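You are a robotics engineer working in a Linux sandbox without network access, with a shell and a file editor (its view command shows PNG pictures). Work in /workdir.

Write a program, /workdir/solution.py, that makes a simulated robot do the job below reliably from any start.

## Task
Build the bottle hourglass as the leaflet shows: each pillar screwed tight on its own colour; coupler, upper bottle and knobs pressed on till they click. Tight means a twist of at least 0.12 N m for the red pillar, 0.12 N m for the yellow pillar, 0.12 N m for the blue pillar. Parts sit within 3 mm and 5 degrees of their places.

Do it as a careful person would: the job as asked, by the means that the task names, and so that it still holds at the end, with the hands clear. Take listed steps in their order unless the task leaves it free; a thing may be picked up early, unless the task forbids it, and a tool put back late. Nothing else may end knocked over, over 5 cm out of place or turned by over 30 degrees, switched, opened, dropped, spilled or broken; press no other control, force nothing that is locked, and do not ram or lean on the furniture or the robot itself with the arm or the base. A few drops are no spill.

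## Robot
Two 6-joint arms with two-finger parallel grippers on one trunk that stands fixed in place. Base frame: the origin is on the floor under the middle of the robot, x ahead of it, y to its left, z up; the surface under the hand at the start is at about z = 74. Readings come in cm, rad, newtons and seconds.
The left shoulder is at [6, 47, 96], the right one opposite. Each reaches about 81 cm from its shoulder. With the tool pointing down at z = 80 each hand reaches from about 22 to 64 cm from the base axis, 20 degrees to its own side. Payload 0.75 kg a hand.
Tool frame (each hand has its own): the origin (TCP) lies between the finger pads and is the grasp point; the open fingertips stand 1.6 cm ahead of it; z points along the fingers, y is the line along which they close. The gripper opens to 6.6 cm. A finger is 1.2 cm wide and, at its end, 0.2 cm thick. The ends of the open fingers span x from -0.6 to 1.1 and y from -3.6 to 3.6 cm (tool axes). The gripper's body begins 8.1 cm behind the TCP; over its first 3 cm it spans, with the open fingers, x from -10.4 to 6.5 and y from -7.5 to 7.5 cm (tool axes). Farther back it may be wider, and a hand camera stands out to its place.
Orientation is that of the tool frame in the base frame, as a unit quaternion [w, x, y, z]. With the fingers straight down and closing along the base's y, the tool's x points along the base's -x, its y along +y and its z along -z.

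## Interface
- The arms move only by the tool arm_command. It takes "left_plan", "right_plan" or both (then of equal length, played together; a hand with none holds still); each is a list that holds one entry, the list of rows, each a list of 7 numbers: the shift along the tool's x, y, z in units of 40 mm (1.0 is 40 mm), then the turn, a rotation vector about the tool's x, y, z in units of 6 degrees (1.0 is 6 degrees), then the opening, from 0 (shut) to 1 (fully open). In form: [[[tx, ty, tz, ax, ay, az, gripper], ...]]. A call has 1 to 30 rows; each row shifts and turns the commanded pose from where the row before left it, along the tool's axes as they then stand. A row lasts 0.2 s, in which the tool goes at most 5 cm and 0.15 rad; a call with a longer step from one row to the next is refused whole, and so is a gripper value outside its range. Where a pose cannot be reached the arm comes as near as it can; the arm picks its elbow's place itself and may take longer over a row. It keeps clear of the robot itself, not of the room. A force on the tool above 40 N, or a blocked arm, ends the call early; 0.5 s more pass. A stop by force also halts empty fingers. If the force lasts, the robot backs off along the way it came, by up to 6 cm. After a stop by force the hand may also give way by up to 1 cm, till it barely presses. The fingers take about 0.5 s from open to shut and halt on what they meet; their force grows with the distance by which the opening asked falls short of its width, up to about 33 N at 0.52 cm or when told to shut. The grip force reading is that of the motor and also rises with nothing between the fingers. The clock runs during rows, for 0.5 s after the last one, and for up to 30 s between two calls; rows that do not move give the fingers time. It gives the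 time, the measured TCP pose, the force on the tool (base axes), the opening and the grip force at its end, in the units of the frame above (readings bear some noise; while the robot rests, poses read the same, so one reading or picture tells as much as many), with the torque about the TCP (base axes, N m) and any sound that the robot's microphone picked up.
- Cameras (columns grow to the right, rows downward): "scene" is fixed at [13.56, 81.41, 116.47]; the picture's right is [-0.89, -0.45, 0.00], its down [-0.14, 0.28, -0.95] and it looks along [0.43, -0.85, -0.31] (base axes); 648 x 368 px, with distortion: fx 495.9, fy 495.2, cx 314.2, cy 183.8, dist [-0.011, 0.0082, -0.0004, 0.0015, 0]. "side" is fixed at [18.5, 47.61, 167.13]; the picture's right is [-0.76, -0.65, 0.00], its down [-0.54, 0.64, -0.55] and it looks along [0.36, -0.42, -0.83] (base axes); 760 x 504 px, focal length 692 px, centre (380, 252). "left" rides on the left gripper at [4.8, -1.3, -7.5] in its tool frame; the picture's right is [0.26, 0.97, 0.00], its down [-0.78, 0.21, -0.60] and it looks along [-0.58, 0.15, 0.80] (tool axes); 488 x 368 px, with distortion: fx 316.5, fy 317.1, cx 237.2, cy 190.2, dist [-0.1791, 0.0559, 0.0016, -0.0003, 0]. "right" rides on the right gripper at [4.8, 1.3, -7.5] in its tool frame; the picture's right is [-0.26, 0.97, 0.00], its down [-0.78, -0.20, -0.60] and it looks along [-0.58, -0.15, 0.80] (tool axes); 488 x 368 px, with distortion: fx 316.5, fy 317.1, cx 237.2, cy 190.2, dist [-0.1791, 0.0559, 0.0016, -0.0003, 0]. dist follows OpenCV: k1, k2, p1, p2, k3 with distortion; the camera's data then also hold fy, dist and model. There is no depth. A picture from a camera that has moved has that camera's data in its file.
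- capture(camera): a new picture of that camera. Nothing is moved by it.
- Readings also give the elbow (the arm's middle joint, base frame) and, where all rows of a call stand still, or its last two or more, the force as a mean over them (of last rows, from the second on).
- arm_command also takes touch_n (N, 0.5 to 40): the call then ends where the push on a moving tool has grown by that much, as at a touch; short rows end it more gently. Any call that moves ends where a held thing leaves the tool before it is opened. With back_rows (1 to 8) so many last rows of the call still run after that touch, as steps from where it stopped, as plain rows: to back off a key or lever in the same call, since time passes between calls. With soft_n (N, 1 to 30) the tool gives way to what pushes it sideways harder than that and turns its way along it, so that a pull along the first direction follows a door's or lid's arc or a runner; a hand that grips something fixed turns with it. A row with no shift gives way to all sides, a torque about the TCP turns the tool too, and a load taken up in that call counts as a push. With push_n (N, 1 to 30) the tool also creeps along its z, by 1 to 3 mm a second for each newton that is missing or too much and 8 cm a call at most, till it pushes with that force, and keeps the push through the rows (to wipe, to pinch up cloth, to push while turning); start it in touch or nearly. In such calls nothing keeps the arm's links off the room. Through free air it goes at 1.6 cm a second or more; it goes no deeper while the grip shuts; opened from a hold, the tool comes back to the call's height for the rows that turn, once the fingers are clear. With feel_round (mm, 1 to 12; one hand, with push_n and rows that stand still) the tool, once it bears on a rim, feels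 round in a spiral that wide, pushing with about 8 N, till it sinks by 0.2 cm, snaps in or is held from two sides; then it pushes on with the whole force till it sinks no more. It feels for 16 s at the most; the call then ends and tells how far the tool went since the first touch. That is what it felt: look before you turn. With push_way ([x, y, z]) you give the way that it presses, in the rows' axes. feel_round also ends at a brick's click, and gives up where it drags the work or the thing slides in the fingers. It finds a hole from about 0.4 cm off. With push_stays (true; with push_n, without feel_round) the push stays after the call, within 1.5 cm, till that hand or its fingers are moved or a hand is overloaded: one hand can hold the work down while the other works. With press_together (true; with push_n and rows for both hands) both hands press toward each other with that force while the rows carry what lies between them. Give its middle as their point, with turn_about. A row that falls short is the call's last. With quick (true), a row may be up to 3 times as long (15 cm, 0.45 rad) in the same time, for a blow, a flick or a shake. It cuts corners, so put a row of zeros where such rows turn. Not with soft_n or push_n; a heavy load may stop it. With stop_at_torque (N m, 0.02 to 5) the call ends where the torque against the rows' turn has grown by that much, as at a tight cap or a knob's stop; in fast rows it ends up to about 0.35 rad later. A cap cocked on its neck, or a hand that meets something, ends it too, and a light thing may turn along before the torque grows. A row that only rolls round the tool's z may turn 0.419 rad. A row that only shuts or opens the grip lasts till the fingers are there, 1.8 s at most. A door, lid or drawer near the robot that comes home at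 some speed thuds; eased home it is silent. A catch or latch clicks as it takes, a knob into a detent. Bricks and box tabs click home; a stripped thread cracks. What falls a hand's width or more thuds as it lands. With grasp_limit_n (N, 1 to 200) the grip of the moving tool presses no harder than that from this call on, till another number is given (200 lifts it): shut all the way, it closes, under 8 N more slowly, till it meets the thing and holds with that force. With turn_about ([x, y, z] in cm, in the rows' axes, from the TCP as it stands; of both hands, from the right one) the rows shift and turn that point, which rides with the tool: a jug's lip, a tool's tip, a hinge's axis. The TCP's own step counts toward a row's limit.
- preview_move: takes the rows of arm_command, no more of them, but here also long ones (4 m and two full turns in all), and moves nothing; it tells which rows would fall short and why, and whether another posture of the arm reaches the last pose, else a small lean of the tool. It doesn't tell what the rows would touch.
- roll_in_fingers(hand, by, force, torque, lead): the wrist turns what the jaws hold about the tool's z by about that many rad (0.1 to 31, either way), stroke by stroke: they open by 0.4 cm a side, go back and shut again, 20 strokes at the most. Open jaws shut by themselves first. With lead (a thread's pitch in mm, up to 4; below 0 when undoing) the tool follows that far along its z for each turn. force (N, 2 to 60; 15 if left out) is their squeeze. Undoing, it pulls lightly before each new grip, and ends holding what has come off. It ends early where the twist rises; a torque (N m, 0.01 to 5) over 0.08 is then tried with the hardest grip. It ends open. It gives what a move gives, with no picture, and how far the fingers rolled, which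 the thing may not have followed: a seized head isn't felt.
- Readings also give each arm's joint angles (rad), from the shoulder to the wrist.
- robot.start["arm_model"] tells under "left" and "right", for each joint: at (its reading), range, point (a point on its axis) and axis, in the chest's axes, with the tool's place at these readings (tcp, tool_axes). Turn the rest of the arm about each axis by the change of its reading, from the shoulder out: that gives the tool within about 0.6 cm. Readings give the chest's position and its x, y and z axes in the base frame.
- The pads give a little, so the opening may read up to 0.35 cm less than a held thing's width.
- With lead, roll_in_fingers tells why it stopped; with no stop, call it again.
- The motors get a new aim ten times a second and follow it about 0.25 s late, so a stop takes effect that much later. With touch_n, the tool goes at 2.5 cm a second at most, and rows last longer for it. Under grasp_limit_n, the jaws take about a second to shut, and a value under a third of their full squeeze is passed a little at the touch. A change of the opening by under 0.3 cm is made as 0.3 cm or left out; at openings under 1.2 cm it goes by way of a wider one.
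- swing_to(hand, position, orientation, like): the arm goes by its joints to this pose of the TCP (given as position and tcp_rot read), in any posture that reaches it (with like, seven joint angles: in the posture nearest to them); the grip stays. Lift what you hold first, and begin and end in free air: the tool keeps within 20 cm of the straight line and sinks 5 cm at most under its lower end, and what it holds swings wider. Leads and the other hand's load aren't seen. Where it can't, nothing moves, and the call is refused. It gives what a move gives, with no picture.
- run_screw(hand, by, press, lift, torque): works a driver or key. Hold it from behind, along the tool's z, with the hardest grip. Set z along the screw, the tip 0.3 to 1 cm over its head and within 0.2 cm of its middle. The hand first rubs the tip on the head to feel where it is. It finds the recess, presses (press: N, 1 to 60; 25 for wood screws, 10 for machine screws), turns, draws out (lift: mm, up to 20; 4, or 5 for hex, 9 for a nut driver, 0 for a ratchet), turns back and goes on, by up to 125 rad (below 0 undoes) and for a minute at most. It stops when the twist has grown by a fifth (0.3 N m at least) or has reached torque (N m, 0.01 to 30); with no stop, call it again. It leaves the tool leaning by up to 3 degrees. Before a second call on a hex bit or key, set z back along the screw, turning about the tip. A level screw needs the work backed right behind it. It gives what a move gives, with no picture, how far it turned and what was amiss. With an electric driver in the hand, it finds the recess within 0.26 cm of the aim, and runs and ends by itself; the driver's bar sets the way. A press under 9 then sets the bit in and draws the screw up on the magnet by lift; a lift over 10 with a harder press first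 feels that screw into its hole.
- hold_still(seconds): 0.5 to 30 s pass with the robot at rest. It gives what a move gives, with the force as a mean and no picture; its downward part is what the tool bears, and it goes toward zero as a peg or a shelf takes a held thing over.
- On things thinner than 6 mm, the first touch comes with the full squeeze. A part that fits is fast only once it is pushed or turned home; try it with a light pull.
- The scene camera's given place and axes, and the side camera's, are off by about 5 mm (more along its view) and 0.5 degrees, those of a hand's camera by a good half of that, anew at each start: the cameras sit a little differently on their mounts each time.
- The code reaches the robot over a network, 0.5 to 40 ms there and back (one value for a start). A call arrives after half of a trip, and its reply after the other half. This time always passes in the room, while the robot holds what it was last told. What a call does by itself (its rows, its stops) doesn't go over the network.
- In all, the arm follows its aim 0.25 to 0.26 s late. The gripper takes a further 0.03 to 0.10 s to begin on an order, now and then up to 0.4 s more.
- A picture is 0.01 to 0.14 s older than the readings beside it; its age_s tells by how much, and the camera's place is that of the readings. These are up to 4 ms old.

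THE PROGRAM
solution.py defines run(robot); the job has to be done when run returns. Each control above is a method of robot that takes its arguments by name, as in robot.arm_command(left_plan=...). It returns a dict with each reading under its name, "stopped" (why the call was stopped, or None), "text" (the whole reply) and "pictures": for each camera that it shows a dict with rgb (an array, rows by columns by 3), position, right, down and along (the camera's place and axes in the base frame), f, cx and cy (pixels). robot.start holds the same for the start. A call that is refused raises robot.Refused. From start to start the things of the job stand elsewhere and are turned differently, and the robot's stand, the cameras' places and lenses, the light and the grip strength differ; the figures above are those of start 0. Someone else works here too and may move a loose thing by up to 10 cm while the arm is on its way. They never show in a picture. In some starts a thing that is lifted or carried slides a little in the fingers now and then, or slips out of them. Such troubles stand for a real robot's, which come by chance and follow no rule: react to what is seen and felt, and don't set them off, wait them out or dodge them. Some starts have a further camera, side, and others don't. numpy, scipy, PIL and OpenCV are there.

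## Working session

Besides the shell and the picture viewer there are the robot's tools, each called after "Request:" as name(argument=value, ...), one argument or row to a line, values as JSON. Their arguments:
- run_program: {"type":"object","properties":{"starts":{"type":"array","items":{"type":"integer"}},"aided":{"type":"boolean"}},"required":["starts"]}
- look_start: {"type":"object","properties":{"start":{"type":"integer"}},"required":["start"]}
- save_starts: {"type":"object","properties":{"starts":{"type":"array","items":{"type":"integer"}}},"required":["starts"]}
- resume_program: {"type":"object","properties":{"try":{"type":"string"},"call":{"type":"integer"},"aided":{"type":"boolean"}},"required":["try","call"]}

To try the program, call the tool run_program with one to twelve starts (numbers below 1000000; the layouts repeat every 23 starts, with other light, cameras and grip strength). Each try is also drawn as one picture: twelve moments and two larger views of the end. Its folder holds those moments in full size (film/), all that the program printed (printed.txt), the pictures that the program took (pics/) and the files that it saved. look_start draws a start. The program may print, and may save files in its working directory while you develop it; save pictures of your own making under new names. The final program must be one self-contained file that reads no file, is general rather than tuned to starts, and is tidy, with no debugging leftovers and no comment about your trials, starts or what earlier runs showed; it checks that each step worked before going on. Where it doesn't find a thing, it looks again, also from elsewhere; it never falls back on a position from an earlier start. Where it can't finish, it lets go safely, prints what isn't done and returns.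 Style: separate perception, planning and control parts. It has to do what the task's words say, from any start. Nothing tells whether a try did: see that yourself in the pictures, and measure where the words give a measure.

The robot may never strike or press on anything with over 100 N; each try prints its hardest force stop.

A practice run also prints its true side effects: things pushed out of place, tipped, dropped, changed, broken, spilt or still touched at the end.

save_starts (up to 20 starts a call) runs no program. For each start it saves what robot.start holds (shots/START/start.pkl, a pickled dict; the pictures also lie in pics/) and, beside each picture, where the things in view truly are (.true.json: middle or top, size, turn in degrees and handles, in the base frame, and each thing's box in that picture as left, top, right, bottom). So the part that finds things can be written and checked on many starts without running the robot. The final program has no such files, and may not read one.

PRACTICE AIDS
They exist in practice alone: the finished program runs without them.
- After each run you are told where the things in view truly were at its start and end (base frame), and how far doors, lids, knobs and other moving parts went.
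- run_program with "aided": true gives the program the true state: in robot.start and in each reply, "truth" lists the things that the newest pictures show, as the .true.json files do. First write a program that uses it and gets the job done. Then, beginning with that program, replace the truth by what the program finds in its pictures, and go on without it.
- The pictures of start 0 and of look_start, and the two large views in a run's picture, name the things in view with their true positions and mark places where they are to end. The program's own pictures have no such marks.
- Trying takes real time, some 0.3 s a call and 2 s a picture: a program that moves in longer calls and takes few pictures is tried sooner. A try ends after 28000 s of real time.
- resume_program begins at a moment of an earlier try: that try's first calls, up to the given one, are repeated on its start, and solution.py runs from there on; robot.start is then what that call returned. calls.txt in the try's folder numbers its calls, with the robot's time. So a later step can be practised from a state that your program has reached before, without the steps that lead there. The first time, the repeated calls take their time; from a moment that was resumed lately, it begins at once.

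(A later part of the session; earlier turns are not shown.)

```bash
cd /workdir && cat src/00_head.py src/10_geometry.py src/20_shapes.py
```

```text
"""Builds the bottle hourglass of the leaflet with two soft-jointed arms and their hand cameras.

Lengths are in cm and angles in rad. A pose is a 4 x 4 matrix in the base frame. The file has
five parts: geometry, models of the parts and the arms, perception, planning and control; the
steps of the leaflet come last.
"""
import itertools
from dataclasses import dataclass, field

import cv2
import numpy as np
from scipy.linalg import block_diag
from scipy.optimize import least_squares
from scipy.spatial import ConvexHull
from scipy.spatial.transform import Rotation


# ======================================================================================
# Geometry
# ======================================================================================

UP = np.array([0.0, 0.0, 1.0])
DEG = np.pi / 180


def unit(v):
    v = np.asarray(v, float)
    return v / (np.linalg.norm(v, axis=-1, keepdims=True) + 1e-12)


def turn(rotation_vector):
    return cv2.Rodrigues(np.asarray(rotation_vector, float))[0]


def turn_vector(matrix):
    return Rotation.from_matrix(matrix).as_rotvec()


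def about_y(angle):
    c, s = np.cos(angle), np.sin(angle)
    return np.array([[c, 0, s], [0, 1, 0], [-s, 0, c]])


def about_z(angle):
    c, s = np.cos(angle), np.sin(angle)
    return np.array([[c, -s, 0], [s, c, 0], [0, 0, 1]])


def make_pose(position=(0, 0, 0), rotation=np.eye(3)):
    pose = np.eye(4)
    pose[:3, :3], pose[:3, 3] = rotation, position
    return pose


def small_pose(change):
    """The pose of a shift and a rotation vector, six numbers."""
    return make_pose(change[:3], turn(change[3:6]))


def inverse(pose):
    return make_pose(-pose[:3, :3].T @ pose[:3, 3], pose[:3, :3].T)


def transform(pose, points):
    return np.asarray(points, float) @ pose[:3, :3].T + pose[:3, 3]


def shifted(pose, shift):
    return make_pose(pose[:3, 3] + shift, pose[:3, :3])


def nudged(pose, change):
    """Shifts a pose and turns it about its own origin, both along the outer axes."""
    return make_pose(pose[:3, 3] + change[:3], turn(change[3:6]) @ pose[:3, :3])


def difference(pose, reference):
    """The change that nudges the reference onto the pose."""
    return np.r_[pose[:3, 3] - reference[:3, 3], turn_vector(pose[:3, :3] @ reference[:3, :3].T)]


def turned_about(pose, point, rotation):
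    return make_pose(point + rotation @ (pose[:3, 3] - point), rotation @ pose[:3, :3])


def aligning(source, target):
    """The least rotation that takes one unit vector to another."""
    axis = np.cross(source, target)
    if np.linalg.norm(axis) < 1e-6 and source @ target < 0:
        return turn(np.pi * unit(np.cross(source, [0.6, 0.8, 0.1])))
    return turn(unit(axis) * np.arctan2(np.linalg.norm(axis), source @ target))


def heading(vector):
    return np.arctan2(vector[1], vector[0])


def level(angle):
    return np.array([np.cos(angle), np.sin(angle), 0.0])


def wrapped(angle, period=2 * np.pi):
    return (angle + period / 2) % period - period / 2


def tilt_of(pose):
    return np.arccos(np.clip(pose[2, 2], -1, 1))


def leaning(azimuth, pitch):
    """The turn of a hand that points along an azimuth, pitched down, with its camera below."""
    return about_z(azimuth) @ about_y(np.pi / 2 + pitch)



# ======================================================================================
# Models
# ======================================================================================

TABLE = 74.0
TRAY_FLOOR = 74.6
PILLAR_CIRCLE = 5.6
PILLAR_COLOURS = ("red", "yellow", "blue")


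def along_polyline(corners, spacing):
    """Points about evenly spread along a chain of corners."""
    corners = np.asarray(corners, float)
    return np.vstack([np.linspace(a, b, int(np.linalg.norm(b - a) / spacing) + 1, endpoint=False)
                      for a, b in zip(corners, corners[1:])] + [corners[-1:]])


def circle(radius, count, centre=(0, 0)):
    angles = np.arange(count) * 2 * np.pi / count
    return np.c_[np.cos(angles), np.sin(angles)] * radius + centre


def at_height(points, height):
    return np.c_[points, np.full(len(points), height)]


class Outline:
    """The signed distance to polygons in a plane, read from a table."""

    CELL = 0.03

    def __init__(self, *polygons):
        self.low, self.high = polygons[0].min(0) - 1.5, polygons[0].max(0) + 1.5
        mask = np.zeros(((self.high - self.low) / self.CELL + 2).astype(int)[::-1], np.uint8)
        cv2.fillPoly(mask, [np.round((p - self.low) / self.CELL).astype(np.int32) for p in polygons], 1)
        self.table = self.CELL * (cv2.distanceTransform(1 - mask, cv2.DIST_L2, 0)
                                  - cv2.distanceTransform(mask, cv2.DIST_L2, 0))

    def distance(self, u, v):
        near_u, near_v = np.clip(u, self.low[0], self.high[0]), np.clip(v, self.low[1], self.high[1])
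        rows, columns = (near_v - self.low[1]) / self.CELL + 0.5, (near_u - self.low[0]) / self.CELL + 0.5
        return self.table[rows.astype(int), columns.astype(int)] + np.hypot(u - near_u, v - near_v)


class Convex:
    """The convex hull of some corners."""

    def __init__(self, corners, spacing=None):
        self.points = corners = np.asarray(corners, float)
        hull = ConvexHull(corners)
        self.planes = np.unique(hull.equations.round(4), axis=0)
        if spacing:
            shares = np.array([(a, b, 24 - a - b) for a in range(25) for b in range(25 - a)]) / 24
            dense = np.vstack([shares @ corners[face] for face in hull.simplices])
            kept = np.unique(np.round(dense / spacing), axis=0, return_index=True)[1]
            self.points = np.vstack([corners, dense[kept]])

    def distance(self, points):
        return (points @ self.planes[:, :3].T + self.planes[:, 3]).max(-1)


def box(xs, ys, zs, spacing=None):
    return Convex(list(itertools.product(xs, ys, zs)), spacing)


class Lathe:
    """A turned shape. Its profile lists radius, height and the material from there to the next."""

    symmetry = 48

    def __init__(self, *profile):
        self.profile = np.array([corner[:2] for corner in profile], float)
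        self.materials = [corner[2] for corner in profile]
        self.radius, self.height = self.profile.max(0)
        self.looks, self.clear = [self], "glass" in self.materials
        self.outline = Outline(np.vstack([self.profile, self.profile[:1], self.profile[:1] * [-1, 1],
                                          self.profile[::-1] * [-1, 1], self.profile[:1] * [-1, 1]]))
        self.points = np.vstack([at_height(circle(r, int(r * 7) + 4), z)
                                 for r, z in along_polyline(self.profile, 1.0)])

    def distance(self, points):
        return self.outline.distance(np.hypot(points[..., 0], points[..., 1]), points[..., 2])

    def flipped(self):
        materials = np.roll(self.materials[::-1], -1)
        return Lathe(*[(r, self.height - z, m) for (r, z), m in zip(self.profile[::-1], materials)])


class Plate:
    """A flat shape with round holes, each as radius and centre, and round spots of other materials."""

    def __init__(self, corners, height, material, symmetry=1, holes=(), spots=()):
        self.corners, self.height, self.material, self.symmetry = corners, height, material, symmetry
        self.holes, self.spots, self.looks, self.clear = list(holes), list(spots), [self], False
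        self.radius = np.linalg.norm(corners, axis=1).max()
        self.outline = Outline(corners, *[circle(r, 24, centre) for r, centre in holes])
        rim = along_polyline(np.vstack([corners, corners[:1]]), 1.0)
        self.points = np.vstack([at_height(rim, 0), at_height(rim, height)])

    def distance(self, points):
        across = self.outline.distance(points[..., 0], points[..., 1])
        return np.maximum(across, np.abs(points[..., 2] - self.height / 2) - self.height / 2)


def tube(outer, inner, height, material):
    return Lathe((inner, 0, material), (outer, 0, material), (outer, height, material), (inner, height, material))


def pillar_shape(colour):
    return Lathe((0, 0, "brass"), (0.35, 0, "brass"), (0.35, 0.85, "wood"), (0.95, 0.85, "wood"),
                 (0.95, 1.3, "wood"), (0.65, 2.5, "wood"), (0.67, 4.0, colour), (0.72, 6.6, "wood"),
                 (0.7, 10, "wood"), (0.63, 15.2, "wood"), (1.11, 16.0, colour), (1.11, 18.45, "wood"),
                 (0.78, 19.0, "wood"), (0.78, 19.9, "wood"), (0.37, 19.9, "brass"), (0.37, 22.6, "brass"),
                 (0, 22.7, "brass"))


def yoke_shape():
    half = np.array([(0.94, 1.63), (1.25, 1.43), (2.4, 1.1), (6.2, 1.1), (6.8, 0.55)])
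    arm = at_height(np.vstack([half * [1, -1], half[:0:-1]]), 0)
    corners = np.vstack([arm @ about_z(k * 120 * DEG).T for k in range(3)])[:, :2]
    return Plate(corners, 1.0, "wood", 3, [(0.75, (0, 0))] + [(0.43, centre) for centre in PILLAR_SPOTS])


PILLAR_SPOTS = circle(PILLAR_CIRCLE, 3)
FOOT = Plate(circle(7.8, 90), 2.2, "wood", 1, [(0.7, (0, 0))] + [(0.38, centre) for centre in PILLAR_SPOTS],
             [(1.455, centre, colour) for centre, colour in zip(PILLAR_SPOTS, PILLAR_COLOURS)])
PILLARS = {colour: pillar_shape(colour) for colour in PILLAR_COLOURS}
YOKE = yoke_shape()
CUP = Lathe((0, 0, "cork"), (0.65, 0, "cork"), (0.65, 0.8, "cork"), (2.68, 0.8, "cork"), (2.68, 2.3, "cork"),
            (2.25, 2.3, "cork"), (2.25, 1.4, "cork"), (0, 1.4, "cork"))
BOTTLE = Lathe((0, 0, "glass"), (2.18, 0, "glass"), (2.18, 5.2, "glass"), (0.9, 7.1, "glass"),
               (0.9, 9, "glass"), (0, 9, "glass"))
COUPLER = Lathe((0.95, 0, "black"), (1.38, 0, "black"), (1.38, 2.0, "brass"), (1.38, 2.45, "black"),
                (1.38, 3.0, "black"), (0.95, 3.0, "black"))
COLLAR = tube(1.0, 0.4, 0.8, "brass")
KNOB = Lathe((0.38, 0, "beech"), (0.6, 0.1, "beech"), (0.97, 0.55, "beech"), (1.1, 1.1, "beech"),
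             (0.97, 1.7, "beech"), (0.6, 2.12, "beech"), (0, 2.3, "beech"), (0, 1.2, "beech"), (0.38, 1.2, "beech"))


@dataclass(eq=False)
class Body:
    """A shape with its pose, as far as it is known."""

    name: str
    shape: object
    pose: np.ndarray = None

    @property
    def middle(self):
        return transform(self.pose, [0, 0, self.shape.height / 2])


def tray_fittings(depth, width, pegs, sockets):
    """The floor, rims, back wall, pegs and sockets of a tray, as shapes with their places on it."""
    x, y = depth / 2, width / 2
    boxes = [box((-x, x), (-y, y), (-0.6, 0)), box((x - 0.5, x), (-y, y), (0, 3.6)),
             box((-x, 0.4 - x), (-y, y), (0, 0.5)), box((-x, x), (-y, 0.4 - y), (0, 0.5)),
             box((-x, x), (y - 0.4, y), (0, 0.5))]
    return ([(shape, (0, 0)) for shape in boxes] + [(tube(0.3, 0, 1.0, "grey"), spot) for spot in pegs]
            + [(tube(outer, 1.05, height, "grey"), spot) for outer, height, spot in sockets])


RACK_SPOTS = {"yellow": (9.5, -8), "red": (9.5, 0), "blue": (9.5, 8)}
FRAME_TRAY = tray_fittings(30, 26, itertools.product((-12, -6.7), (1, 5.2, 9.4)),
                           [(1.55, 2.5, spot) for spot in RACK_SPOTS.values()])
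BOTTLE_TRAY = tray_fittings(28.5, 26, [], [(1.9, 1.5, (8.3, -6.9)), (1.9, 1.5, (-10.5, 7.7))])
ROOM = [Body("robot platform", box((-40, 18), (-70, 70), (0, 84)), np.eye(4)),
        Body("leaflet", box((73.5, 100), (-70, 70), (0, 103)), np.eye(4))]


class Gripper:
    """The hull of a hand in its tool frame: convex pieces, and points on them with their padding."""

    FINGER = ((1.47, -0.12, 0.85, 0.0, 0.2), (-3.6, -1.9, 1.85, 0.44, 2.25),
              (-5.1, -2.58, 2.7, 0.57, 2.5), (-6.0, -1.85, 1.9, 0.65, 2.3), (-7.5, -1.85, 1.85, 0.0, 2.3))

    def __init__(self, side):
        levels = [np.array([(x, y, z) for x in (x0, x1) for y in (y0, y1)]) for z, x0, x1, y0, y1 in self.FINGER]
        stretches = (np.vstack(levels[:2]), 0.5), (np.vstack(levels[1:4]), 0.8), (np.vstack(levels[3:]), 1.3)
        self.fingers = [(Convex(corners * [1, way, 1], spacing), way)
                        for corners, spacing in stretches for way in (1, -1)]
        self.housing = [box((-1.65, 1.65), (-7.6, 7.6), (-9.9, -7.5), 1.6),
                        box((1.6, 6.35), (-1.3 * side - 1, -1.3 * side + 1), (-10.5, -7.2), 1.3),
                        box((-10.5, -4), (-2.3, 2.3), (-14.2, -9.2), 1.6),
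                        box((-3.8, 2.9), (-3, 3), (-22, -8.7), 3)]

    def pieces(self, opening):
        """The convex pieces, each with its place in the tool frame."""
        return ([(shape, np.array([0, way * opening / 2, 0])) for shape, way in self.fingers]
                + [(shape, np.zeros(3)) for shape in self.housing])

    def cloud(self, opening):
        pieces = self.pieces(opening)
        padding = [np.full(len(shape.points), 0.2 * (shape in self.housing)) for shape, _ in pieces]
        return np.vstack([shape.points + place for shape, place in pieces]), np.concatenate(padding)
```

```bash
cd /workdir && cat src/25_arm.py src/28_colours.py src/30_vision.py
```

```text
class ArmModel:
    """Kinematics of one arm, as its motors read it and as it truly stands.

    The true hand differs from the reading by an offset in each joint and a slight lean of the
    shoulder; the camera sits a little off its given place. These errors are calibrated.
    """

    ERROR_SPREAD = np.r_[np.array([1.2, 0.7, 0.7, 3, 3, 3]) * DEG,
                         [0.15] * 3, [0.3 * DEG] * 3, [0.3] * 3, [0.3 * DEG] * 3]
    ELBOW_STRAIGHT = 0.28
    LINK = box((-4, 4), (-4, 4), (-3, 32))

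    def __init__(self, name, start):
        model = start["arm_model"][name]
        real = [0, 1, 3, 4, 5, 6]
        points, at = np.array(model["point"]), np.array(model["at"])
        self.name = name
        self.side = 1 if name == "left" else -1
        self.shoulder = points[1] + start["chest position"]
        self.limits = np.array(model["range"])[real].T
        self.upper = np.linalg.norm(points[3] - points[1])
        self.fore = np.linalg.norm(points[5] - points[3])
        self.hand = np.linalg.norm(model["tcp"] - points[5])
        outward = level(-self.side * at[0])
        self.crank = np.arctan2((points[3] - points[1]) @ outward, points[3][2] - points[1][2]) - at[1]
        self.mount = inverse(self.read_pose(at[real])) @ camera_pose(start["pictures"][name])
        self.errors = np.zeros(18)
        self.gripper = Gripper(self.side)

    def chain(self, q):
        """The joints' axes, the elbow, the wrist and the tool's pose."""
        waist = about_z(-self.side * q[0])
        elbow = self.shoulder + waist @ about_y(q[1] + self.crank)[:, 2] * self.upper
        forearm = waist @ about_y(q[1] + q[2])
        wrist = elbow + forearm[:, 2] * self.fore
        rolled = forearm @ about_z(-self.side * q[3])
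        tool = rolled @ about_y(q[4]) @ about_z(-self.side * q[5])
        axes = np.array([-self.side * UP, waist[:, 1], waist[:, 1], -self.side * forearm[:, 2],
                         rolled[:, 1], -self.side * tool[:, 2]])
        return axes, elbow, wrist, make_pose(wrist + tool[:, 2] * self.hand, tool)

    def read_pose(self, q):
        return self.chain(q)[3]

    def jacobian(self, q):
        axes, elbow, wrist, tool = self.chain(q)
        pivots = np.array([self.shoulder, self.shoulder, elbow, wrist, wrist, wrist])
        return np.c_[np.cross(axes, tool[:3, 3] - pivots), axes].T

    def stand(self, errors):
        return make_pose(self.shoulder) @ small_pose(errors[6:12]) @ make_pose(-self.shoulder)

    def true_pose(self, q, errors=None):
        errors = self.errors if errors is None else errors
        return self.stand(errors) @ self.read_pose(q + errors[:6])

    def true_mount(self, errors=None):
        return self.mount @ small_pose((self.errors if errors is None else errors)[12:])

    def true_camera(self, q, given, errors=None):
        """Where the camera truly is, from the place that comes with its picture."""
        errors = self.errors if errors is None else errors
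        return self.true_pose(q, errors) @ inverse(self.read_pose(q)) @ given @ small_pose(errors[12:])

    def readings_for(self, pose):
        """The two sets of joint readings, elbow up, at which the motors read this pose."""
        reach = pose[:3, 3] - pose[:3, 2] * self.hand - self.shoulder
        span, a, b = np.linalg.norm(reach), self.upper, self.fore
        if not 15 < span < a + b - 0.01:
            return []
        azimuth, slope = heading(reach), np.arctan2(np.hypot(*reach[:2]), reach[2])
        upper = slope - np.arccos((a * a + span * span - b * b) / (2 * a * span)) - self.crank
        fore = slope + np.arccos((b * b + span * span - a * a) / (2 * b * span))
        wrist = (about_z(azimuth) @ about_y(fore)).T @ pose[:3, :3]
        return [np.array([-self.side * azimuth, upper, fore - upper,
                          -self.side * np.arctan2(sign * wrist[1, 2], sign * wrist[0, 2]),
                          sign * np.arccos(np.clip(wrist[2, 2], -1, 1)),
                          -self.side * np.arctan2(sign * wrist[2, 1], -sign * wrist[2, 0])]) for sign in (1, -1)]

    def nearest_reading(self, pose, like):
        return min(self.readings_for(pose), key=lambda q: np.abs(q - like).sum(), default=like)

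    def postures(self, pose):
        """The joint readings, well within their ranges, at which the true hand has this pose."""
        found = [q - self.errors[:6] for q in self.readings_for(inverse(self.stand(self.errors)) @ pose)]
        return [q for q in found if q[2] - self.crank > self.ELBOW_STRAIGHT
                and np.all(q > self.limits[0] + 0.06) and np.all(q < self.limits[1] - 0.06)]

    def nearest_posture(self, pose, like):
        return min(self.postures(pose), key=lambda q: np.abs(q - like).sum(), default=None)

    def trace(self, q, poses, spacing=1.5):
        """The postures along straight lines from q through poses; None marks where they break off."""
        start = self.true_pose(q)
        for pose in poses:
            change = difference(pose, start)
            count = int(max(np.linalg.norm(change[:3]), 20 * np.linalg.norm(change[3:])) / spacing) + 1
            for part in np.arange(1, count + 1) / count:
                last, q = q, self.nearest_posture(nudged(start, change * part), q)
                if q is None or np.abs(q - last).max() > 0.3 * spacing:
                    yield None
                    return
                yield q
            start = pose

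    def line(self, q, poses):
        found = list(self.trace(q, poses))
        return None if found[-1] is None else found

    def strain(self, q):
        """How ill a posture suits fine work: a straight wrist or elbow, or a twisted forearm."""
        return (4 * max(0.0, 0.35 - abs(q[4])) + 2 * max(0.0, 0.55 - q[2] + self.crank)
                + 0.1 * abs(q[3]) + 0.5 * max(0.0, abs(q[3]) - 1.9) + 0.5 * max(0.0, abs(q[4]) - 1.3))

    def links(self, q):
        """The poses of the upper arm, the forearm and the tool, each with z along it."""
        _, elbow, wrist, tool = self.chain(q + self.errors[:6])
        waist = about_z(-self.side * (q[0] + self.errors[0]))
        stand = self.stand(self.errors)
        return (stand @ make_pose(self.shoulder, waist @ about_y(q[1] + self.crank)),
                stand @ make_pose(elbow, waist @ about_y(q[1] + q[2])), stand @ tool)

    def bodies(self, q, opening):
        upper, forearm, tool = self.links(q)
        return ([Body("finger" if shape not in self.gripper.housing else "hand", shape, tool @ make_pose(place))
                 for shape, place in self.gripper.pieces(opening)]
                + [Body("arm", self.LINK, upper), Body("arm", self.LINK, forearm)])

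    def gravity_torques(self, q):
        """The torque of the arm's weight about each joint, N m."""
        axes, elbow, wrist, tool = self.chain(q)
        hand, forearm, upper = 6.0 * tool[:3, 2], 1.3 * (wrist - elbow), 2.0 * (elbow - self.shoulder)
        levers = np.array([hand * 0, hand + forearm + upper, hand + forearm, hand, hand, hand])
        return 0.098 * np.sum(axes * np.cross(levers, -UP), axis=1)


def camera_pose(picture):
    u, _, vt = np.linalg.svd(np.c_[picture["right"], picture["down"], picture["along"]])
    return make_pose(picture["position"], u @ vt)



DULL = ("wood", "black", "glass")
COLOURS = {}


# ======================================================================================
# Perception
# ======================================================================================

@dataclass
class Edges:
    """Points on the edges of a shape, each with a second point along its edge and a third on its face."""

    points: np.ndarray
    ahead: np.ndarray
    inside: np.ndarray
    materials: np.ndarray

    @staticmethod
    def of(points, along, inward, material):
        return Edges(points, points + 0.02 * unit(along), points + 0.02 * unit(inward), np.full(len(points), material))

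    @staticmethod
    def joined(pieces):
        return Edges(*[np.concatenate(column) for column in zip(*[vars(p).values() for p in pieces])])

    def where(self, kept):
        return Edges(*[column[kept] for column in vars(self).values()])

    def moved(self, pose):
        return Edges(transform(pose, self.points), transform(pose, self.ahead), transform(pose, self.inside), self.materials)


def lathe_edges(shape, eye, spacing):
    """The rims, paint borders and side contours of a turned shape, as seen from an eye in its frame."""
    corners, pieces = shape.profile, []
    steps = np.roll(corners, -1, axis=0) - corners
    normals = unit(steps[:, ::-1] * [1, -1])
    for k, (radius, height) in enumerate(corners):
        material, before = shape.materials[k], shape.materials[k - 1]
        if radius > 0:
            outward = at_height(circle(1, int(2 * np.pi * radius / spacing) + 6), 0)
            points, along = outward * radius + height * UP, np.cross(UP, outward)
            seen = [np.sum((eye - points) * (outward * r + z * UP), axis=1) > 0 for r, z in normals[[k - 1, k]]]
            bend = normals[k - 1] @ steps[k] / np.linalg.norm(steps[k])
            marked = seen[0] & seen[1] & (material != before or normals[k - 1] @ normals[k] < 0.7)
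            faces = (before, -steps[k - 1]), (material, steps[k])
            for side, (face, (r, z)) in enumerate(faces):
                kept = seen[side] & ~seen[1 - side] & (bend < 0) | marked & (side == (before in DULL))
                pieces.append(Edges.of(points, along, outward * r + z * UP, face).where(kept))
        if normals[k, 0] > 0.2:
            count = int(np.linalg.norm(steps[k]) / spacing) + 1
            r, z = (corners[k] + np.outer((np.arange(count) + 0.5) / count, steps[k])).T
            cosine = (r - normals[k, 1] / normals[k, 0] * (eye[2] - z)) / max(np.hypot(*eye[:2]), 1e-6)
            for way in (1, -1):
                angles = heading(eye) + way * np.arccos(np.clip(cosine, -1, 1))
                outward = np.c_[np.cos(angles), np.sin(angles), 0 * angles]
                pieces.append(Edges.of(outward * r[:, None] + np.outer(z, UP), outward * steps[k, 0] + steps[k, 1] * UP,
                                       -outward * normals[k, 0] - normals[k, 1] * UP, material).where(abs(cosine) < 0.97))
    return Edges.joined(pieces)


def plate_edges(shape, eye, spacing):
    """The outline of a plate and the holes and paint spots on the face that an eye in its frame sees."""
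    near, far = (shape.height, 0) if eye[2] > shape.height / 2 else (0, shape.height)
    rim = along_polyline(np.vstack([shape.corners, shape.corners[:1]]), 1.5 * spacing)
    middles, along = (rim[1:] + rim[:-1]) / 2, at_height(np.diff(rim, axis=0), 0)
    inward = np.cross(UP, along)
    facing = np.sum((eye - at_height(middles, far)) * inward, axis=1) < 0
    pieces = [Edges.of(at_height(middles, near), along, inward, shape.material),
              Edges.of(at_height(middles, far), along, 0 * along + (near - far) * UP, shape.material).where(facing)]
    for radius, centre, material in [(*hole, "hole") for hole in shape.holes] + shape.spots:
        outward = at_height(circle(1, int(2 * np.pi * radius / spacing) + 6), 0)
        pieces.append(Edges.of(outward * radius + [*centre, near], np.cross(UP, outward), -outward, material))
    return Edges.joined(pieces)


def hidden(points, eyes, bodies, margin):
    """Which points are hidden from their eyes, found by stepping along the lines of sight."""
    rays = eyes - points
    lengths = np.linalg.norm(rays, axis=1)
    rays, covered = rays / lengths[:, None], np.zeros(len(points), bool)
    for body in bodies:
        into = inverse(body.pose)
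        starts, ways = transform(into, points), rays @ into[:3, :3].T + 1e-9
        bounds = np.array([body.shape.points.min(0) - 0.3, body.shape.points.max(0) + 0.3])
        crossings = np.sort((bounds[:, None] - starts) / ways, axis=0)
        first, last = np.maximum(crossings[0].max(1), 0.2), np.minimum(crossings[1].min(1), lengths - 2)
        rows = np.flatnonzero((first < last) & ~covered)
        if len(rows):
            travel = np.linspace(first[rows], last[rows], 8 + 2 * int((last - first)[rows].max()))
            distances = body.shape.distance(starts[rows] + travel[..., None] * ways[rows])
            covered[rows] = np.any(distances < np.minimum(margin, 0.25 * travel - 0.1), axis=0)
    return covered


class Picture:
    """A picture with its camera, and the pieces of the robot that may be in the way."""

    def __init__(self, data, camera, robot_bodies):
        self.camera, self.robot_bodies = camera, robot_bodies
        self.focal = np.array([data["f"], data.get("fy", data["f"])])
        self.centre = np.array([data["cx"], data["cy"]])
        self.distortion = np.array(data.get("dist", np.zeros(5)), float)
        self.size = np.array(data["rgb"].shape[1::-1])
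        self.rgb = cv2.GaussianBlur(data["rgb"].astype(np.float32), (0, 0), 0.7)
        dx, dy = [cv2.Sobel(self.rgb, cv2.CV_32F, *order, scale=1 / 8) for order in ((1, 0), (0, 1))]
        self.slopes = np.dstack([(dx * dx).sum(2), 2 * (dx * dy).sum(2), (dy * dy).sum(2)])

    def project(self, points, camera=None):
        """Pixels of points; those far out of view come to lie outside the picture."""
        seen = transform(inverse(self.camera if camera is None else camera), points)
        flat = np.clip(seen[..., :2] / np.maximum(seen[..., 2:], 0.01), -1.4, 1.4)
        k1, k2, p1, p2, k3 = self.distortion
        x, y = flat[..., 0], flat[..., 1]
        r = x * x + y * y
        skew = np.stack([2 * p1 * x * y + p2 * (r + 2 * x * x), p1 * (r + 2 * y * y) + 2 * p2 * x * y], axis=-1)
        return (flat * (1 + r * (k1 + r * (k2 + r * k3)))[..., None] + skew) * self.focal + self.centre

    def on_level(self, pixels, height):
        """The points at a height that are seen at these pixels."""
        matrix = np.array([[self.focal[0], 0, self.centre[0]], [0, self.focal[1], self.centre[1]], [0, 0, 1]])
        flat = cv2.undistortPoints(np.asarray(pixels, float).reshape(-1, 1, 2), matrix, self.distortion)[:, 0]
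        rays = at_height(flat, 1) @ self.camera[:3, :3].T
        return self.camera[:3, 3] + rays * (height - self.camera[2, 3]) / np.minimum(rays[:, 2:], -0.01)

    def within(self, pixels, border=3):
        return np.all((pixels > border) & (pixels < self.size - border), axis=-1)

    def shows(self, points, others=()):
        shown = self.within(self.project(points))
        shown[shown] = ~hidden(points[shown], self.camera[:3, 3], [*self.robot_bodies, *others], 0.15)
        return shown

    def edges(self, body, others, step=4.0):
        """The edges of a body that are in view, about `step` pixels apart."""
        eye = transform(inverse(body.pose), self.camera[:3, 3])
        spacing = step * np.linalg.norm(self.camera[:3, 3] - body.middle) / self.focal[0]
        edges = Edges.joined([(lathe_edges if isinstance(look, Lathe) else plate_edges)(look, eye, spacing)
                              for look in body.shape.looks]).moved(body.pose)
        edges = edges.where(~hidden(edges.points, self.camera[:3, 3], opaque([body]), -0.07))
        return edges.where(self.shows(edges.points, opaque([other for other in others if other is not body])))

    def trace(self, edges):
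        """The pixels of edges, and their normals in the picture, pointing off their faces."""
        pixels = self.project(edges.points)
        normals = unit(self.project(edges.ahead) - pixels)[:, ::-1] * [1, -1]
        return pixels, normals * np.where(np.sum(normals * (self.project(edges.inside) - pixels), axis=1) > 0, -1, 1)[:, None]

    def vote(self, edges, reach):
        """The shift in pixels, up to `reach`, at which the edges fit the picture best, and how well."""
        pixels, normals = self.trace(edges)
        ticks = np.arange(-int(reach), int(reach) + 1) * 1.0
        shifts = np.stack(np.meshgrid(ticks, ticks), axis=-1).reshape(-1, 2)
        spots = pixels[:, None] + shifts
        slopes, (x, y) = sample(self.slopes, spots), normals.T[..., None]
        across = slopes[..., 0] * x * x + slopes[..., 1] * x * y + slopes[..., 2] * y * y
        strength = np.sqrt(np.maximum(1.7 * across - 0.7 * (slopes[..., 0] + slopes[..., 2]), 0))
        fits = strength / (strength + 5) * self.likeness(edges.materials, spots - 1.5 * normals[:, None])
        scores = fits.mean(0) * (1 - 0.15 * np.sum(shifts ** 2, axis=1) / max(reach, 1) ** 2)
        return shifts[scores.argmax()], scores.max()

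    def likeness(self, materials, spots):
        """How well the colours at some pixels suit the materials, one material for each row of them."""
        found = np.ones(spots.shape[:2])
        for material in set(materials) & set(COLOURS):
            found[materials == material] = 0.25 + 0.75 * sample(self.map(material), spots[materials == material])
        return found

    def map(self, material):
        return colour_likeness(self.rgb, material)

    def match(self, edges, reach, shift=(0, 0)):
        """For each edge, the offset along its normal to the step in colour that suits it best, and a weight."""
        pixels, normals = self.trace(edges)
        ticks = np.arange(-np.ceil(reach) - 1, np.ceil(reach) + 1.1, 0.5)
        spots = (pixels + shift)[:, None] + ticks[:, None] * normals[:, None]
        colours = sum(sample(self.rgb, spots + side * normals[:, None, ::-1] * [1, -1], cv2.INTER_CUBIC)
                      for side in (-1, 0, 1)) / 3
        slopes = np.linalg.norm(colours[:, 2:] - colours[:, :-2], axis=2)
        before, slope, after = slopes[:, :-2], slopes[:, 1:-1], slopes[:, 2:]
        weights = ((slope >= before) & (slope > after) & (slope > 2)) * slope / (slope + 6)
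        weights *= self.likeness(edges.materials, spots[:, 2:-2] - 1.5 * normals[:, None])
        best = np.arange(len(pixels)), np.argmax(weights * np.exp(-0.7 * (ticks[2:-2] / reach) ** 2), axis=1)
        finer = 0.25 * (before - after)[best] / np.minimum((before - 2 * slope + after)[best], -1e-6)
        return ticks[2:-2][best[1]] + np.clip(finer, -0.3, 0.3) + normals @ shift, weights[best]


def sample(image, spots, interpolation=cv2.INTER_LINEAR):
    return cv2.remap(image, spots.astype(np.float32), None, interpolation, borderMode=cv2.BORDER_REPLICATE)


def opaque(bodies):
    return [Body(body.name, look, body.pose) for body in bodies for look in body.shape.looks if not look.clear]


@dataclass
class Guess:
    """Bodies that move as one, and the spread of their shift and of their turn about a pivot, along some axes."""

    bodies: list
    spread: np.ndarray
    pivot: np.ndarray = None
    axes: np.ndarray = field(default_factory=lambda: np.eye(3))
    support: list = None
    doubt: np.ndarray = None


class Fit:
    """Moves guessed bodies, and the cameras a little, till their edges lie on the edges in the pictures."""

    CAMERA_SPREAD = np.array([0.12] * 3 + [0.2 * DEG] * 3)
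    REACHES = (3.5, 3.0, 2.5, 2.0, 2.0)
    EDGE_NOISE = 0.5

    def __init__(self, pictures, guesses, others=(), camera_spread=CAMERA_SPREAD):
        self.pictures, self.guesses = pictures, guesses
        self.others = list({*others, *[body for guess in guesses for body in guess.bodies]})
        self.pivots = [guess.bodies[0].middle if guess.pivot is None else guess.pivot for guess in guesses]
        self.pivots += [picture.camera[:3, 3] for picture in pictures]
        scales = [np.kron(np.eye(2), guess.axes) / guess.spread for guess in guesses]
        self.prior = block_diag(*[scale @ scale.T for scale in scales], *[np.diag(camera_spread ** -2)] * len(pictures))
        self.changes = np.zeros((len(self.pivots), 6))
        self.leeway = [np.linalg.norm(guess.spread[:3]) + np.linalg.norm(camera_spread[:3]) for guess in guesses]

    def run(self):
        for stage, reach in enumerate(self.REACHES):
            pairs = []
            for (i, guess), (k, picture) in itertools.product(enumerate(self.guesses), enumerate(self.pictures)):
                edges = Edges.joined([picture.edges(body, self.others) for body in guess.bodies])
                if len(edges.points) < 8:
                    continue
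                scale = picture.focal[0] / np.linalg.norm(edges.points.mean(0) - picture.camera[:3, 3])
                shift = picture.vote(edges, min(1.3 * self.leeway[i] * scale + 2, 28))[0] if stage == 0 else np.zeros(2)
                pixels, normals = picture.trace(edges)
                offsets, weights = picture.match(edges, reach, shift)
                pairs.append([i, k, edges.points, normals, np.sum(pixels * normals, axis=1) + offsets, weights])
            for softness in (8 if stage == 0 else reach / 2, reach / 2, reach / 3):
                misses = self.improve(pairs, softness)
        for i, guess in enumerate(self.guesses):
            fits = [(np.abs(miss) < 1) & (pair[5] > 0.15) for pair, miss in zip(pairs, misses) if pair[0] == i]
            guess.support = np.concatenate(fits + [np.zeros(0, bool)])
        return self

    def improve(self, pairs, softness):
        """One Gauss-Newton step; it gives each edge's miss in pixels."""
        normal, gradient, misses = self.prior.copy(), self.prior @ self.changes.ravel(), []
        for i, k, points, normals, targets, weights in pairs:
            picture, j = self.pictures[k], len(self.guesses) + k
            offsets = np.sum(picture.project(points + 0.01 * np.eye(4, 3)[:, None]) * normals, axis=2)
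            slopes, miss = (offsets[:3] - offsets[3]).T / 0.01, offsets[3] - targets
            jacobian = np.zeros((len(points), *self.changes.shape))
            jacobian[:, i] = np.c_[slopes, np.cross(points - self.pivots[i], slopes)]
            jacobian[:, j] = -np.c_[slopes, np.cross(points - self.pivots[j], slopes)]
            jacobian = jacobian.reshape(len(points), -1)
            weighted = jacobian.T * weights / (1 + (miss / softness) ** 2) ** 2 / self.EDGE_NOISE ** 2
            normal, gradient = normal + weighted @ jacobian, gradient + weighted @ miss
            misses.append(miss)
        self.covariance = np.linalg.inv(normal)
        steps = -(self.covariance @ gradient).reshape(-1, 6)
        motions = [make_pose(pivot) @ small_pose(step) @ make_pose(-pivot) for pivot, step in zip(self.pivots, steps)]
        for guess, motion in zip(self.guesses, motions):
            for body in guess.bodies:
                body.pose = motion @ body.pose
        for picture, motion in zip(self.pictures, motions[len(self.guesses):]):
            picture.camera = motion @ picture.camera
        for pair in pairs:
            pair[2] = transform(motions[pair[0]], pair[2])
        self.changes, self.pivots = self.changes + steps, self.pivots + steps[:, :3]
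        return misses
```

```bash
cd /workdir && cat src/50_planning.py src/60_hand.py
```

```text
# ======================================================================================
# Planning
# ======================================================================================

@dataclass
class Load:
    """What a hand has between its fingers: their opening, and a shape with its pose in the tool frame."""

    opening: float
    shape: object = None
    pose: np.ndarray = None
    lean: float = np.pi


class Space:
    """The room that one arm has among obstacles."""

    FAR, SAFE, FREE = 3.0, 2.2, 1.5
    FOREARM = np.outer(np.arange(4, 32, 3), UP)

    def __init__(self, arm, obstacles):
        self.arm, self.bodies = arm, list(obstacles)
        self.obstacles = [(body.shape, inverse(body.pose)) for body in obstacles]
        corners = [transform(body.pose, body.shape.points) for body in obstacles]
        self.low = np.array([c.min(0) for c in corners]) - self.FAR
        self.high = np.array([c.max(0) for c in corners]) + self.FAR

    def gaps(self, postures, load):
        """The least distance to anything at each posture, up to FAR."""
        cloud, padding = self.arm.gripper.cloud(load.opening)
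        if load.shape is not None:
            cloud = np.vstack([cloud, transform(load.pose, load.shape.points)])
        padding = np.r_[padding, np.zeros(len(cloud) - len(padding)), np.full(len(self.FOREARM), 4.5)]
        links = [self.arm.links(q) for q in postures]
        points = np.array([np.vstack([transform(tool, cloud), transform(forearm, self.FOREARM)])
                           for _, forearm, tool in links], np.float32)
        gaps = np.minimum((points[..., 2] - padding).min(1) - TABLE, self.FAR)
        lows, highs = points.min(1) - 2, points.max(1) + 2
        for (shape, into), low, high in zip(self.obstacles, self.low, self.high):
            near = np.flatnonzero(np.all((highs > low) & (lows < high), axis=1))
            if len(near):
                within = np.all(np.abs(points[near] - (low + high) / 2) < (high - low) / 2 + padding[:, None], axis=2)
                rows, columns = np.nonzero(within)
                distances = shape.distance(transform(into, points[near[rows], columns])) - padding[columns]
                np.minimum.at(gaps, near[rows], distances)
        return gaps

    def way_out(self, q, load, lift=0.0, ways=()):
        """The roomiest way from a tight spot into free air: up by `lift`, then along a line or two.

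        It gives the least gap on the way and the postures, from q on.
        """
        pose = self.arm.true_pose(q)
        lifted = shifted(pose, lift * UP)
        rise = self.arm.line(q, [lifted]) if lift else []
        if rise is None:
            return -np.inf, []
        rise = [q] + rise
        start, back = self.gaps(rise, Load(load.opening)).min(), -pose[:3, 2]
        flat = unit(back * [1, 1, 0] + 0.05 * UP)
        choices = [[19 * way] for way in (back, unit(back + UP), flat, *ways)]
        best = -np.inf, -np.inf, []
        for shifts in choices + [[26 * UP], [0.7 * flat + UP, 0.7 * flat + 26 * UP]]:
            traced = self.arm.trace(rise[-1], [shifted(lifted, shift) for shift in shifts], 1.2)
            line, gaps = [], np.zeros(0)
            while not np.any(gaps[1:] >= self.FREE) and gaps.min(initial=np.inf) > max(best[0] - 0.1, 0):
                more = [p for p in itertools.islice(traced, 4) if p is not None]
                if not more:
                    break
                line, gaps = line + more, np.r_[gaps, self.gaps(more, load)]
            if np.any(gaps[1:] >= self.FREE):
                count = np.argmax(gaps[1:] >= self.FREE) + 2
                least = min(start, gaps[:count].min())
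                merit = min(least, 1.0) + 0.1 * min(gaps[:count].min(), 1.0) - 0.008 * count
                if merit > best[0]:
                    best = merit, least, rise + line[:count]
        return best[1:]

    def swing_path(self, start, end):
        steps = np.abs(end - start) @ [40, 40, 30, 10, 15, 8] / 2.5
        return list(np.linspace(start, end, int(steps) + 2))

    def detours(self, q):
        """Postures like q, drawn up and back."""
        pose = self.arm.read_pose(q)
        inward = unit((self.arm.shoulder - pose[:3, 3]) * [1, 1, 0])
        found = [q]
        for up, back in list(itertools.product((0, 5, 12, 22), (0, 7, 17)))[1:]:
            via = np.r_[self.arm.nearest_reading(shifted(pose, up * UP + back * inward), q)[:3], q[3:]]
            via[4] -= (via[1:3] - q[1:3]).sum() * np.cos(q[3])
            if np.any(via != q) and np.all(via > self.arm.limits[0] + 0.06) and np.all(via < self.arm.limits[1] - 0.06):
                found.append(via)
        return found

    def route(self, start, end, load):
        """The postures to swing through from start to end, or None."""
        ends = [(self.arm.true_pose(q)[:3, 3], gap) for q, gap in zip((start, end), self.gaps([start, end], load))]
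        known = {}

        def clear(a, b):
            key = a.tobytes() + b.tobytes()
            if key not in known:
                path = self.swing_path(a, b)
                poses = np.array([self.arm.true_pose(q) for q in path])
                needed = np.minimum(self.SAFE, np.min([min(gap, self.FREE) - 0.3 + 0.15 * np.linalg.norm(
                    poses[:, :3, 3] - place, axis=1) for place, gap in ends], axis=0))
                upright = load.shape is None or max(tilt_of(pose @ load.pose) for pose in poses) <= load.lean
                known[key] = (upright and np.all(self.gaps(path[::4], load) >= needed[::4])
                              and np.all(self.gaps(path, load) >= needed))
            return known[key]

        def legs(*stops):
            return [(a, b) for a, b in zip(stops, stops[1:]) if np.any(a != b)]

        routes = [legs(start, a, b, end) for a in self.detours(start) for b in self.detours(end)]
        for route in sorted(routes, key=lambda r: sum(len(self.swing_path(*leg)) + 6 for leg in r)):
            if all(clear(*leg) for leg in route[:1] + route[::-1]):
                return [b for _, b in route]
        return None


@dataclass
class Grip:
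    """A way to hold a part: the tool's pose in the part's frame, the width there and the opening to come with."""

    pose: np.ndarray
    width: float
    opening: float
    drawback: float = 0.0


def grips(spot, pitches, width, opening, depth=0.0, azimuth=0.0):
    """Grips on a spot of a part, which lies `depth` ahead of the TCP; the first pitch is liked best."""
    return [Grip(make_pose(spot, leaning(azimuth, pitch * DEG)) @ make_pose([-0.35, 0, -depth]),
                 width, opening, 0.004 * abs(pitch - pitches[0])) for pitch in pitches]


@dataclass
class Stance:
    """A posture at a part, with the ways between it and free air, each starting at that posture."""

    merit: float
    q: np.ndarray
    loaded: list
    empty: list


def best_stance(space, shape, pose, grip, lift, opening, ways=(), least=0.08):
    """Finds the best turn round a part's axis at which to take it from a pose or leave it there."""
    held = Load(grip.width, shape, inverse(grip.pose))
    turns = np.arange(shape.symmetry) * 2 * np.pi / shape.symmetry
    postures = [q for angle in turns for q in space.arm.postures(pose @ make_pose(rotation=about_z(angle)) @ grip.pose)
                if abs(q[3]) < 2.4]
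    if not postures:
        return None
    gaps = np.minimum(space.gaps(postures, Load(opening)), space.gaps(postures, Load(grip.width)))
    merits = np.minimum(gaps, 1.0) - [space.arm.strain(q) for q in postures]
    around = Space(space.arm, space.bodies + [Body("part", shape, pose)])
    best = None
    for k in [k for k in np.argsort(-merits) if gaps[k] > least][:6]:
        if best and best.merit > merits[k] - 0.05:
            break
        loaded_gap, loaded = space.way_out(postures[k], held, lift, ways)
        empty_gap, empty = around.way_out(postures[k], Load(opening), 0, ways)
        gap = min(loaded_gap, gaps[k], empty_gap + 0.7)
        merit = min(gap, 1.0) - space.arm.strain(postures[k])
        if min(loaded_gap, empty_gap) > least and (best is None or merit > best.merit):
            best = Stance(merit, postures[k], loaded, empty)
    return best


def view_postures(arm, target, distance, swerve, elevation, roll):
    """The postures from which the camera looks at a target, swerved from the shoulder's line to it."""
    along = about_z(heading(target - arm.shoulder) + swerve) @ about_y(elevation)[:, 0]
    down = unit(UP - along * along[2])
    camera = make_pose(target - distance * along, np.c_[np.cross(down, along), down, along] @ about_z(roll))
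    return [q for q in arm.postures(camera @ inverse(arm.true_mount())) if abs(q[3]) < 2.2 and abs(q[5]) < 2.7]


# ======================================================================================
# Control
# ======================================================================================

class Setback(Exception):
    """A move did not go as planned; the step that made it may be tried again."""


class JointPlay:
    """How the soft joints trail their aims: they sag, and friction holds them within a band."""

    STIFFNESS = np.array([50, 265, 227, 15, 45, 10.4])
    # Per joint, in mrad: a constant, the sag per N m, the friction and its rise per N m.
    TYPICAL = np.array([[0, 0, 4.8, 0], [0, 2.92, 2.8, 1.37], [0, 2.5, 5, 1],
                        [0, 25, 2.4, 4], [1, 7, 2.5, 2], [0, 0, 4.3, 0]]) / 1000
    SPREAD = np.array([[1, 1, 2, 1], [2, 0.3, 2, 0.3], [2, 0.4, 2.5, 0.4],
                       [1, 15, 1, 4], [2, 3, 1, 2], [1, 1, 1.5, 1]]) / 1000
    NOISE = np.array([2.5, 2.5, 2.5, 8, 4, 8]) / 1000

    def __init__(self, arm):
        self.arm = arm
        self.terms = self.TYPICAL.copy()
        self.covariance = np.array([np.diag(row ** 2) for row in self.SPREAD])
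        self.bias = np.zeros(6)

    def band(self, q):
        """The middle and the half width of the band in which reading minus aim comes to rest."""
        torques = self.arm.gravity_torques(q)
        constant, sag, friction, rise = self.terms.T
        return constant + sag * torques + self.bias, np.maximum(friction + rise * np.abs(torques), 0.001)

    def aim_for(self, q, way, force=(0, 0, 0)):
        """The aim that brings the joints to q, moving this way, with the hand exerting a force."""
        middle, half = self.band(q)
        return q - middle + way * half + self.arm.jacobian(q)[:3].T @ force / 100 / self.STIFFNESS

    def learn(self, q, aim, way, clean, trust=0.8):
        """Takes in the end of a free move; clean marks the joints that had a good run-up."""
        torques = self.arm.gravity_torques(q)
        for j in np.flatnonzero(clean):
            features = np.array([1, torques[j], -way[j], -way[j] * abs(torques[j])])
            spread = self.covariance[j] @ features
            gain = spread / (features @ spread + self.NOISE[j] ** 2)
            surprise = q[j] - aim[j] - features @ self.terms[j]
            if abs(surprise) < 5 * self.NOISE[j]:
                self.terms[j] += gain * surprise
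                self.covariance[j] -= np.outer(gain, spread)
        middle, half = self.band(q)
        lag = q - aim - middle
        self.bias += trust * (lag - np.where(way != 0, -way * half, np.clip(lag, -half, half)))
        self.bias = np.clip(self.bias, -8 * self.NOISE, 8 * self.NOISE)


class Hand:
    """Moves one hand to true poses, making up for its arm's sag and friction."""

    FULL_OPENING = 6.6
    RUN_UP = np.array([10, 12, 12, 14, 14, 14]) / 1000

    def __init__(self, robot, name, start):
        self.robot, self.name = robot, name
        self.arm = ArmModel(name, start)
        self.play = JointPlay(self.arm)
        self.opening = self.FULL_OPENING
        self.way = np.zeros(6)
        self.load = None
        self.take_readings(start)
        self.aim = self.play.aim_for(self.q, self.way)
        self.goal = self.q

    @property
    def pose(self):
        return self.arm.true_pose(self.q)

    def take_readings(self, reply):
        """The position reading is finer than the joint readings and is used to sharpen them."""
        q = np.delete(np.array(reply[self.name + "_joint angles"], float), 2)
        jacobian = self.arm.jacobian(q)[:3]
        miss = np.array(reply[self.name + "_position"]) - self.arm.read_pose(q)[:3, 3]
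        self.q = q + jacobian.T @ np.linalg.solve(jacobian @ jacobian.T + 30 * np.eye(3), miss)
        self.width = reply[self.name + "_grip_width"]
        self.force = np.array(reply[self.name + "_wrist_force"])
        self.reply = reply

    def call(self, control, **arguments):
        try:
            self.take_readings(control(**arguments))
        except self.robot.Refused as refusal:
            raise Setback(f"the {self.name} arm refused a move: {refusal}") from refusal
        if "commanded pose is now the measured" in (self.reply["stopped"] or ""):
            self.aim = self.goal = self.q
            raise Setback(f"the {self.name} arm was {self.reply['stopped']}")

    def play_aims(self, aims, **options):
        """Sends joint aims as rows, one each."""
        for first in range(0, len(aims), 30):
            rows = []
            for aim in aims[first:first + 30]:
                step = inverse(self.arm.read_pose(self.aim)) @ self.arm.read_pose(aim)
                rows.append([*step[:3, 3] / 4, *turn_vector(step[:3, :3]) / (6 * DEG),
                             self.opening / self.FULL_OPENING])
                self.aim = aim
            self.call(self.robot.arm_command, **{self.name + "_plan": [np.array(rows).tolist()]}, **options)

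    def swing_aim(self, aim):
        pose = self.arm.read_pose(aim)
        self.call(self.robot.swing_to, hand=self.name, position=pose[:3, 3].tolist(),
                  orientation=np.roll(Rotation.from_matrix(pose[:3, :3]).as_quat(), 1).tolist(),
                  like=np.insert(aim, 2, 0).tolist())
        self.aim = aim

    def swing(self, q):
        """Goes to a posture by the joints, in free air."""
        travel = q - self.q
        self.way = np.sign(travel)
        self.play.bias *= 0.3
        self.swing_aim(self.play.aim_for(q, self.way))
        self.goal = q
        if np.abs(self.q - q)[[0, 1, 2, 4]].max() > 0.12:
            raise Setback(f"the {self.name} arm did not reach its posture")
        self.play.learn(self.q, self.aim, self.way, np.abs(travel) > 0.05)

    def follow(self, postures, pace=2.5, free=True, **options):
        """Goes through postures at a pace in cm a row; a free move teaches the model of the play."""
        aims, last, run = [self.aim], self.q, np.zeros(6)
        for q in postures:
            way = np.where(np.abs(q - last) > 0.001, np.sign(q - last), self.way)
            run = np.where(way == self.way, run, 0) + np.abs(q - last)
            self.way, last = way, q
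            aims.append(self.play.aim_for(q, way))
        self.play_aims(self.paced(aims, pace), **options)
        self.goal = postures[-1]
        if free:
            self.play.learn(self.q, self.aim, self.way * (run > 0.004), run > 0.012)

    def paced(self, aims, pace):
        """Spreads a chain of aims over rows that keep to the pace."""
        poses = [self.arm.read_pose(aim) for aim in aims]
        steps = [difference(b, a) for a, b in zip(poses, poses[1:])]
        rows = [max(np.linalg.norm(s[:3]) / pace, np.linalg.norm(s[3:]) / 0.11,
                    np.abs(b - a).max() / 0.2, 0.01) for s, a, b in zip(steps, aims, aims[1:])]
        times = np.r_[0, np.cumsum(rows)]
        ticks = np.linspace(0, times[-1], int(np.ceil(times[-1])) + 1)[1:]
        return list(np.array([np.interp(ticks, times, column) for column in np.transpose(aims)]).T)

    def move(self, *poses, **options):
        """Goes along straight lines through poses."""
        postures = self.arm.line(self.goal, poses)
        if postures is None:
            raise Setback(f"the {self.name} arm cannot follow the line")
        self.follow(postures, **options)

    def arrive(self, pose, onward=-UP, **options):
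        """Comes to a pose with every joint already running the way that the next move needs."""
        postures = self.arm.line(self.goal, [pose])
        if postures is None:
            raise Setback(f"the {self.name} arm cannot follow the line")
        q = postures[-1]
        rates = np.linalg.solve(self.arm.jacobian(q), np.r_[onward, 0, 0, 0])
        way = np.where(np.abs(rates) > 0.001, np.sign(rates), np.where(q >= self.q, 1, -1))
        self.follow(postures[:-1] + [q - way * self.RUN_UP], **options)
        self.follow([q], pace=0.5)

    def step(self, point, target, force=(0, 0, 0), free=True):
        """Brings a point that rides with the hand to a place close by.

        The orientation that is asked stays the same, since the robot takes turns only coarsely.
        """
        start, spot = self.q, transform(self.pose, point)
        jacobian = self.arm.jacobian(start)
        follows = np.linalg.inv(jacobian)[:, :3]
        moves = jacobian[:3] + np.cross(jacobian[3:].T, spot - self.pose[:3, 3]).T
        middle, half = self.play.band(start)
        middle = middle - jacobian[:3].T @ force / 100 / self.play.STIFFNESS

        def travel(shift):
            centre = self.aim + follows @ shift + middle - start
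            return np.clip(0, centre - half, centre + half)

        shift = np.zeros(3)
        for _ in range(150):
            shift += 0.4 * (target - spot - moves @ travel(shift))
        expected = travel(shift)
        aim = self.arm.nearest_reading(shifted(self.arm.read_pose(self.aim), shift), self.aim)
        self.play_aims(self.paced([self.aim, aim], 0.5))
        moved = self.q - start
        self.way = np.where(np.abs(moved) > 0.0015, np.sign(moved), self.way)
        self.goal = self.q
        if free:
            running = np.sign(moved) * (np.abs(moved) > 0.0015) * (moved * expected >= 0)
            self.play.learn(self.q, self.aim, running, np.zeros(6, bool), trust=0.55)

    def grip(self, opening, **options):
        self.opening = float(np.clip(opening, 0, self.FULL_OPENING))
        self.play_aims([self.aim] * 3, **options)
```

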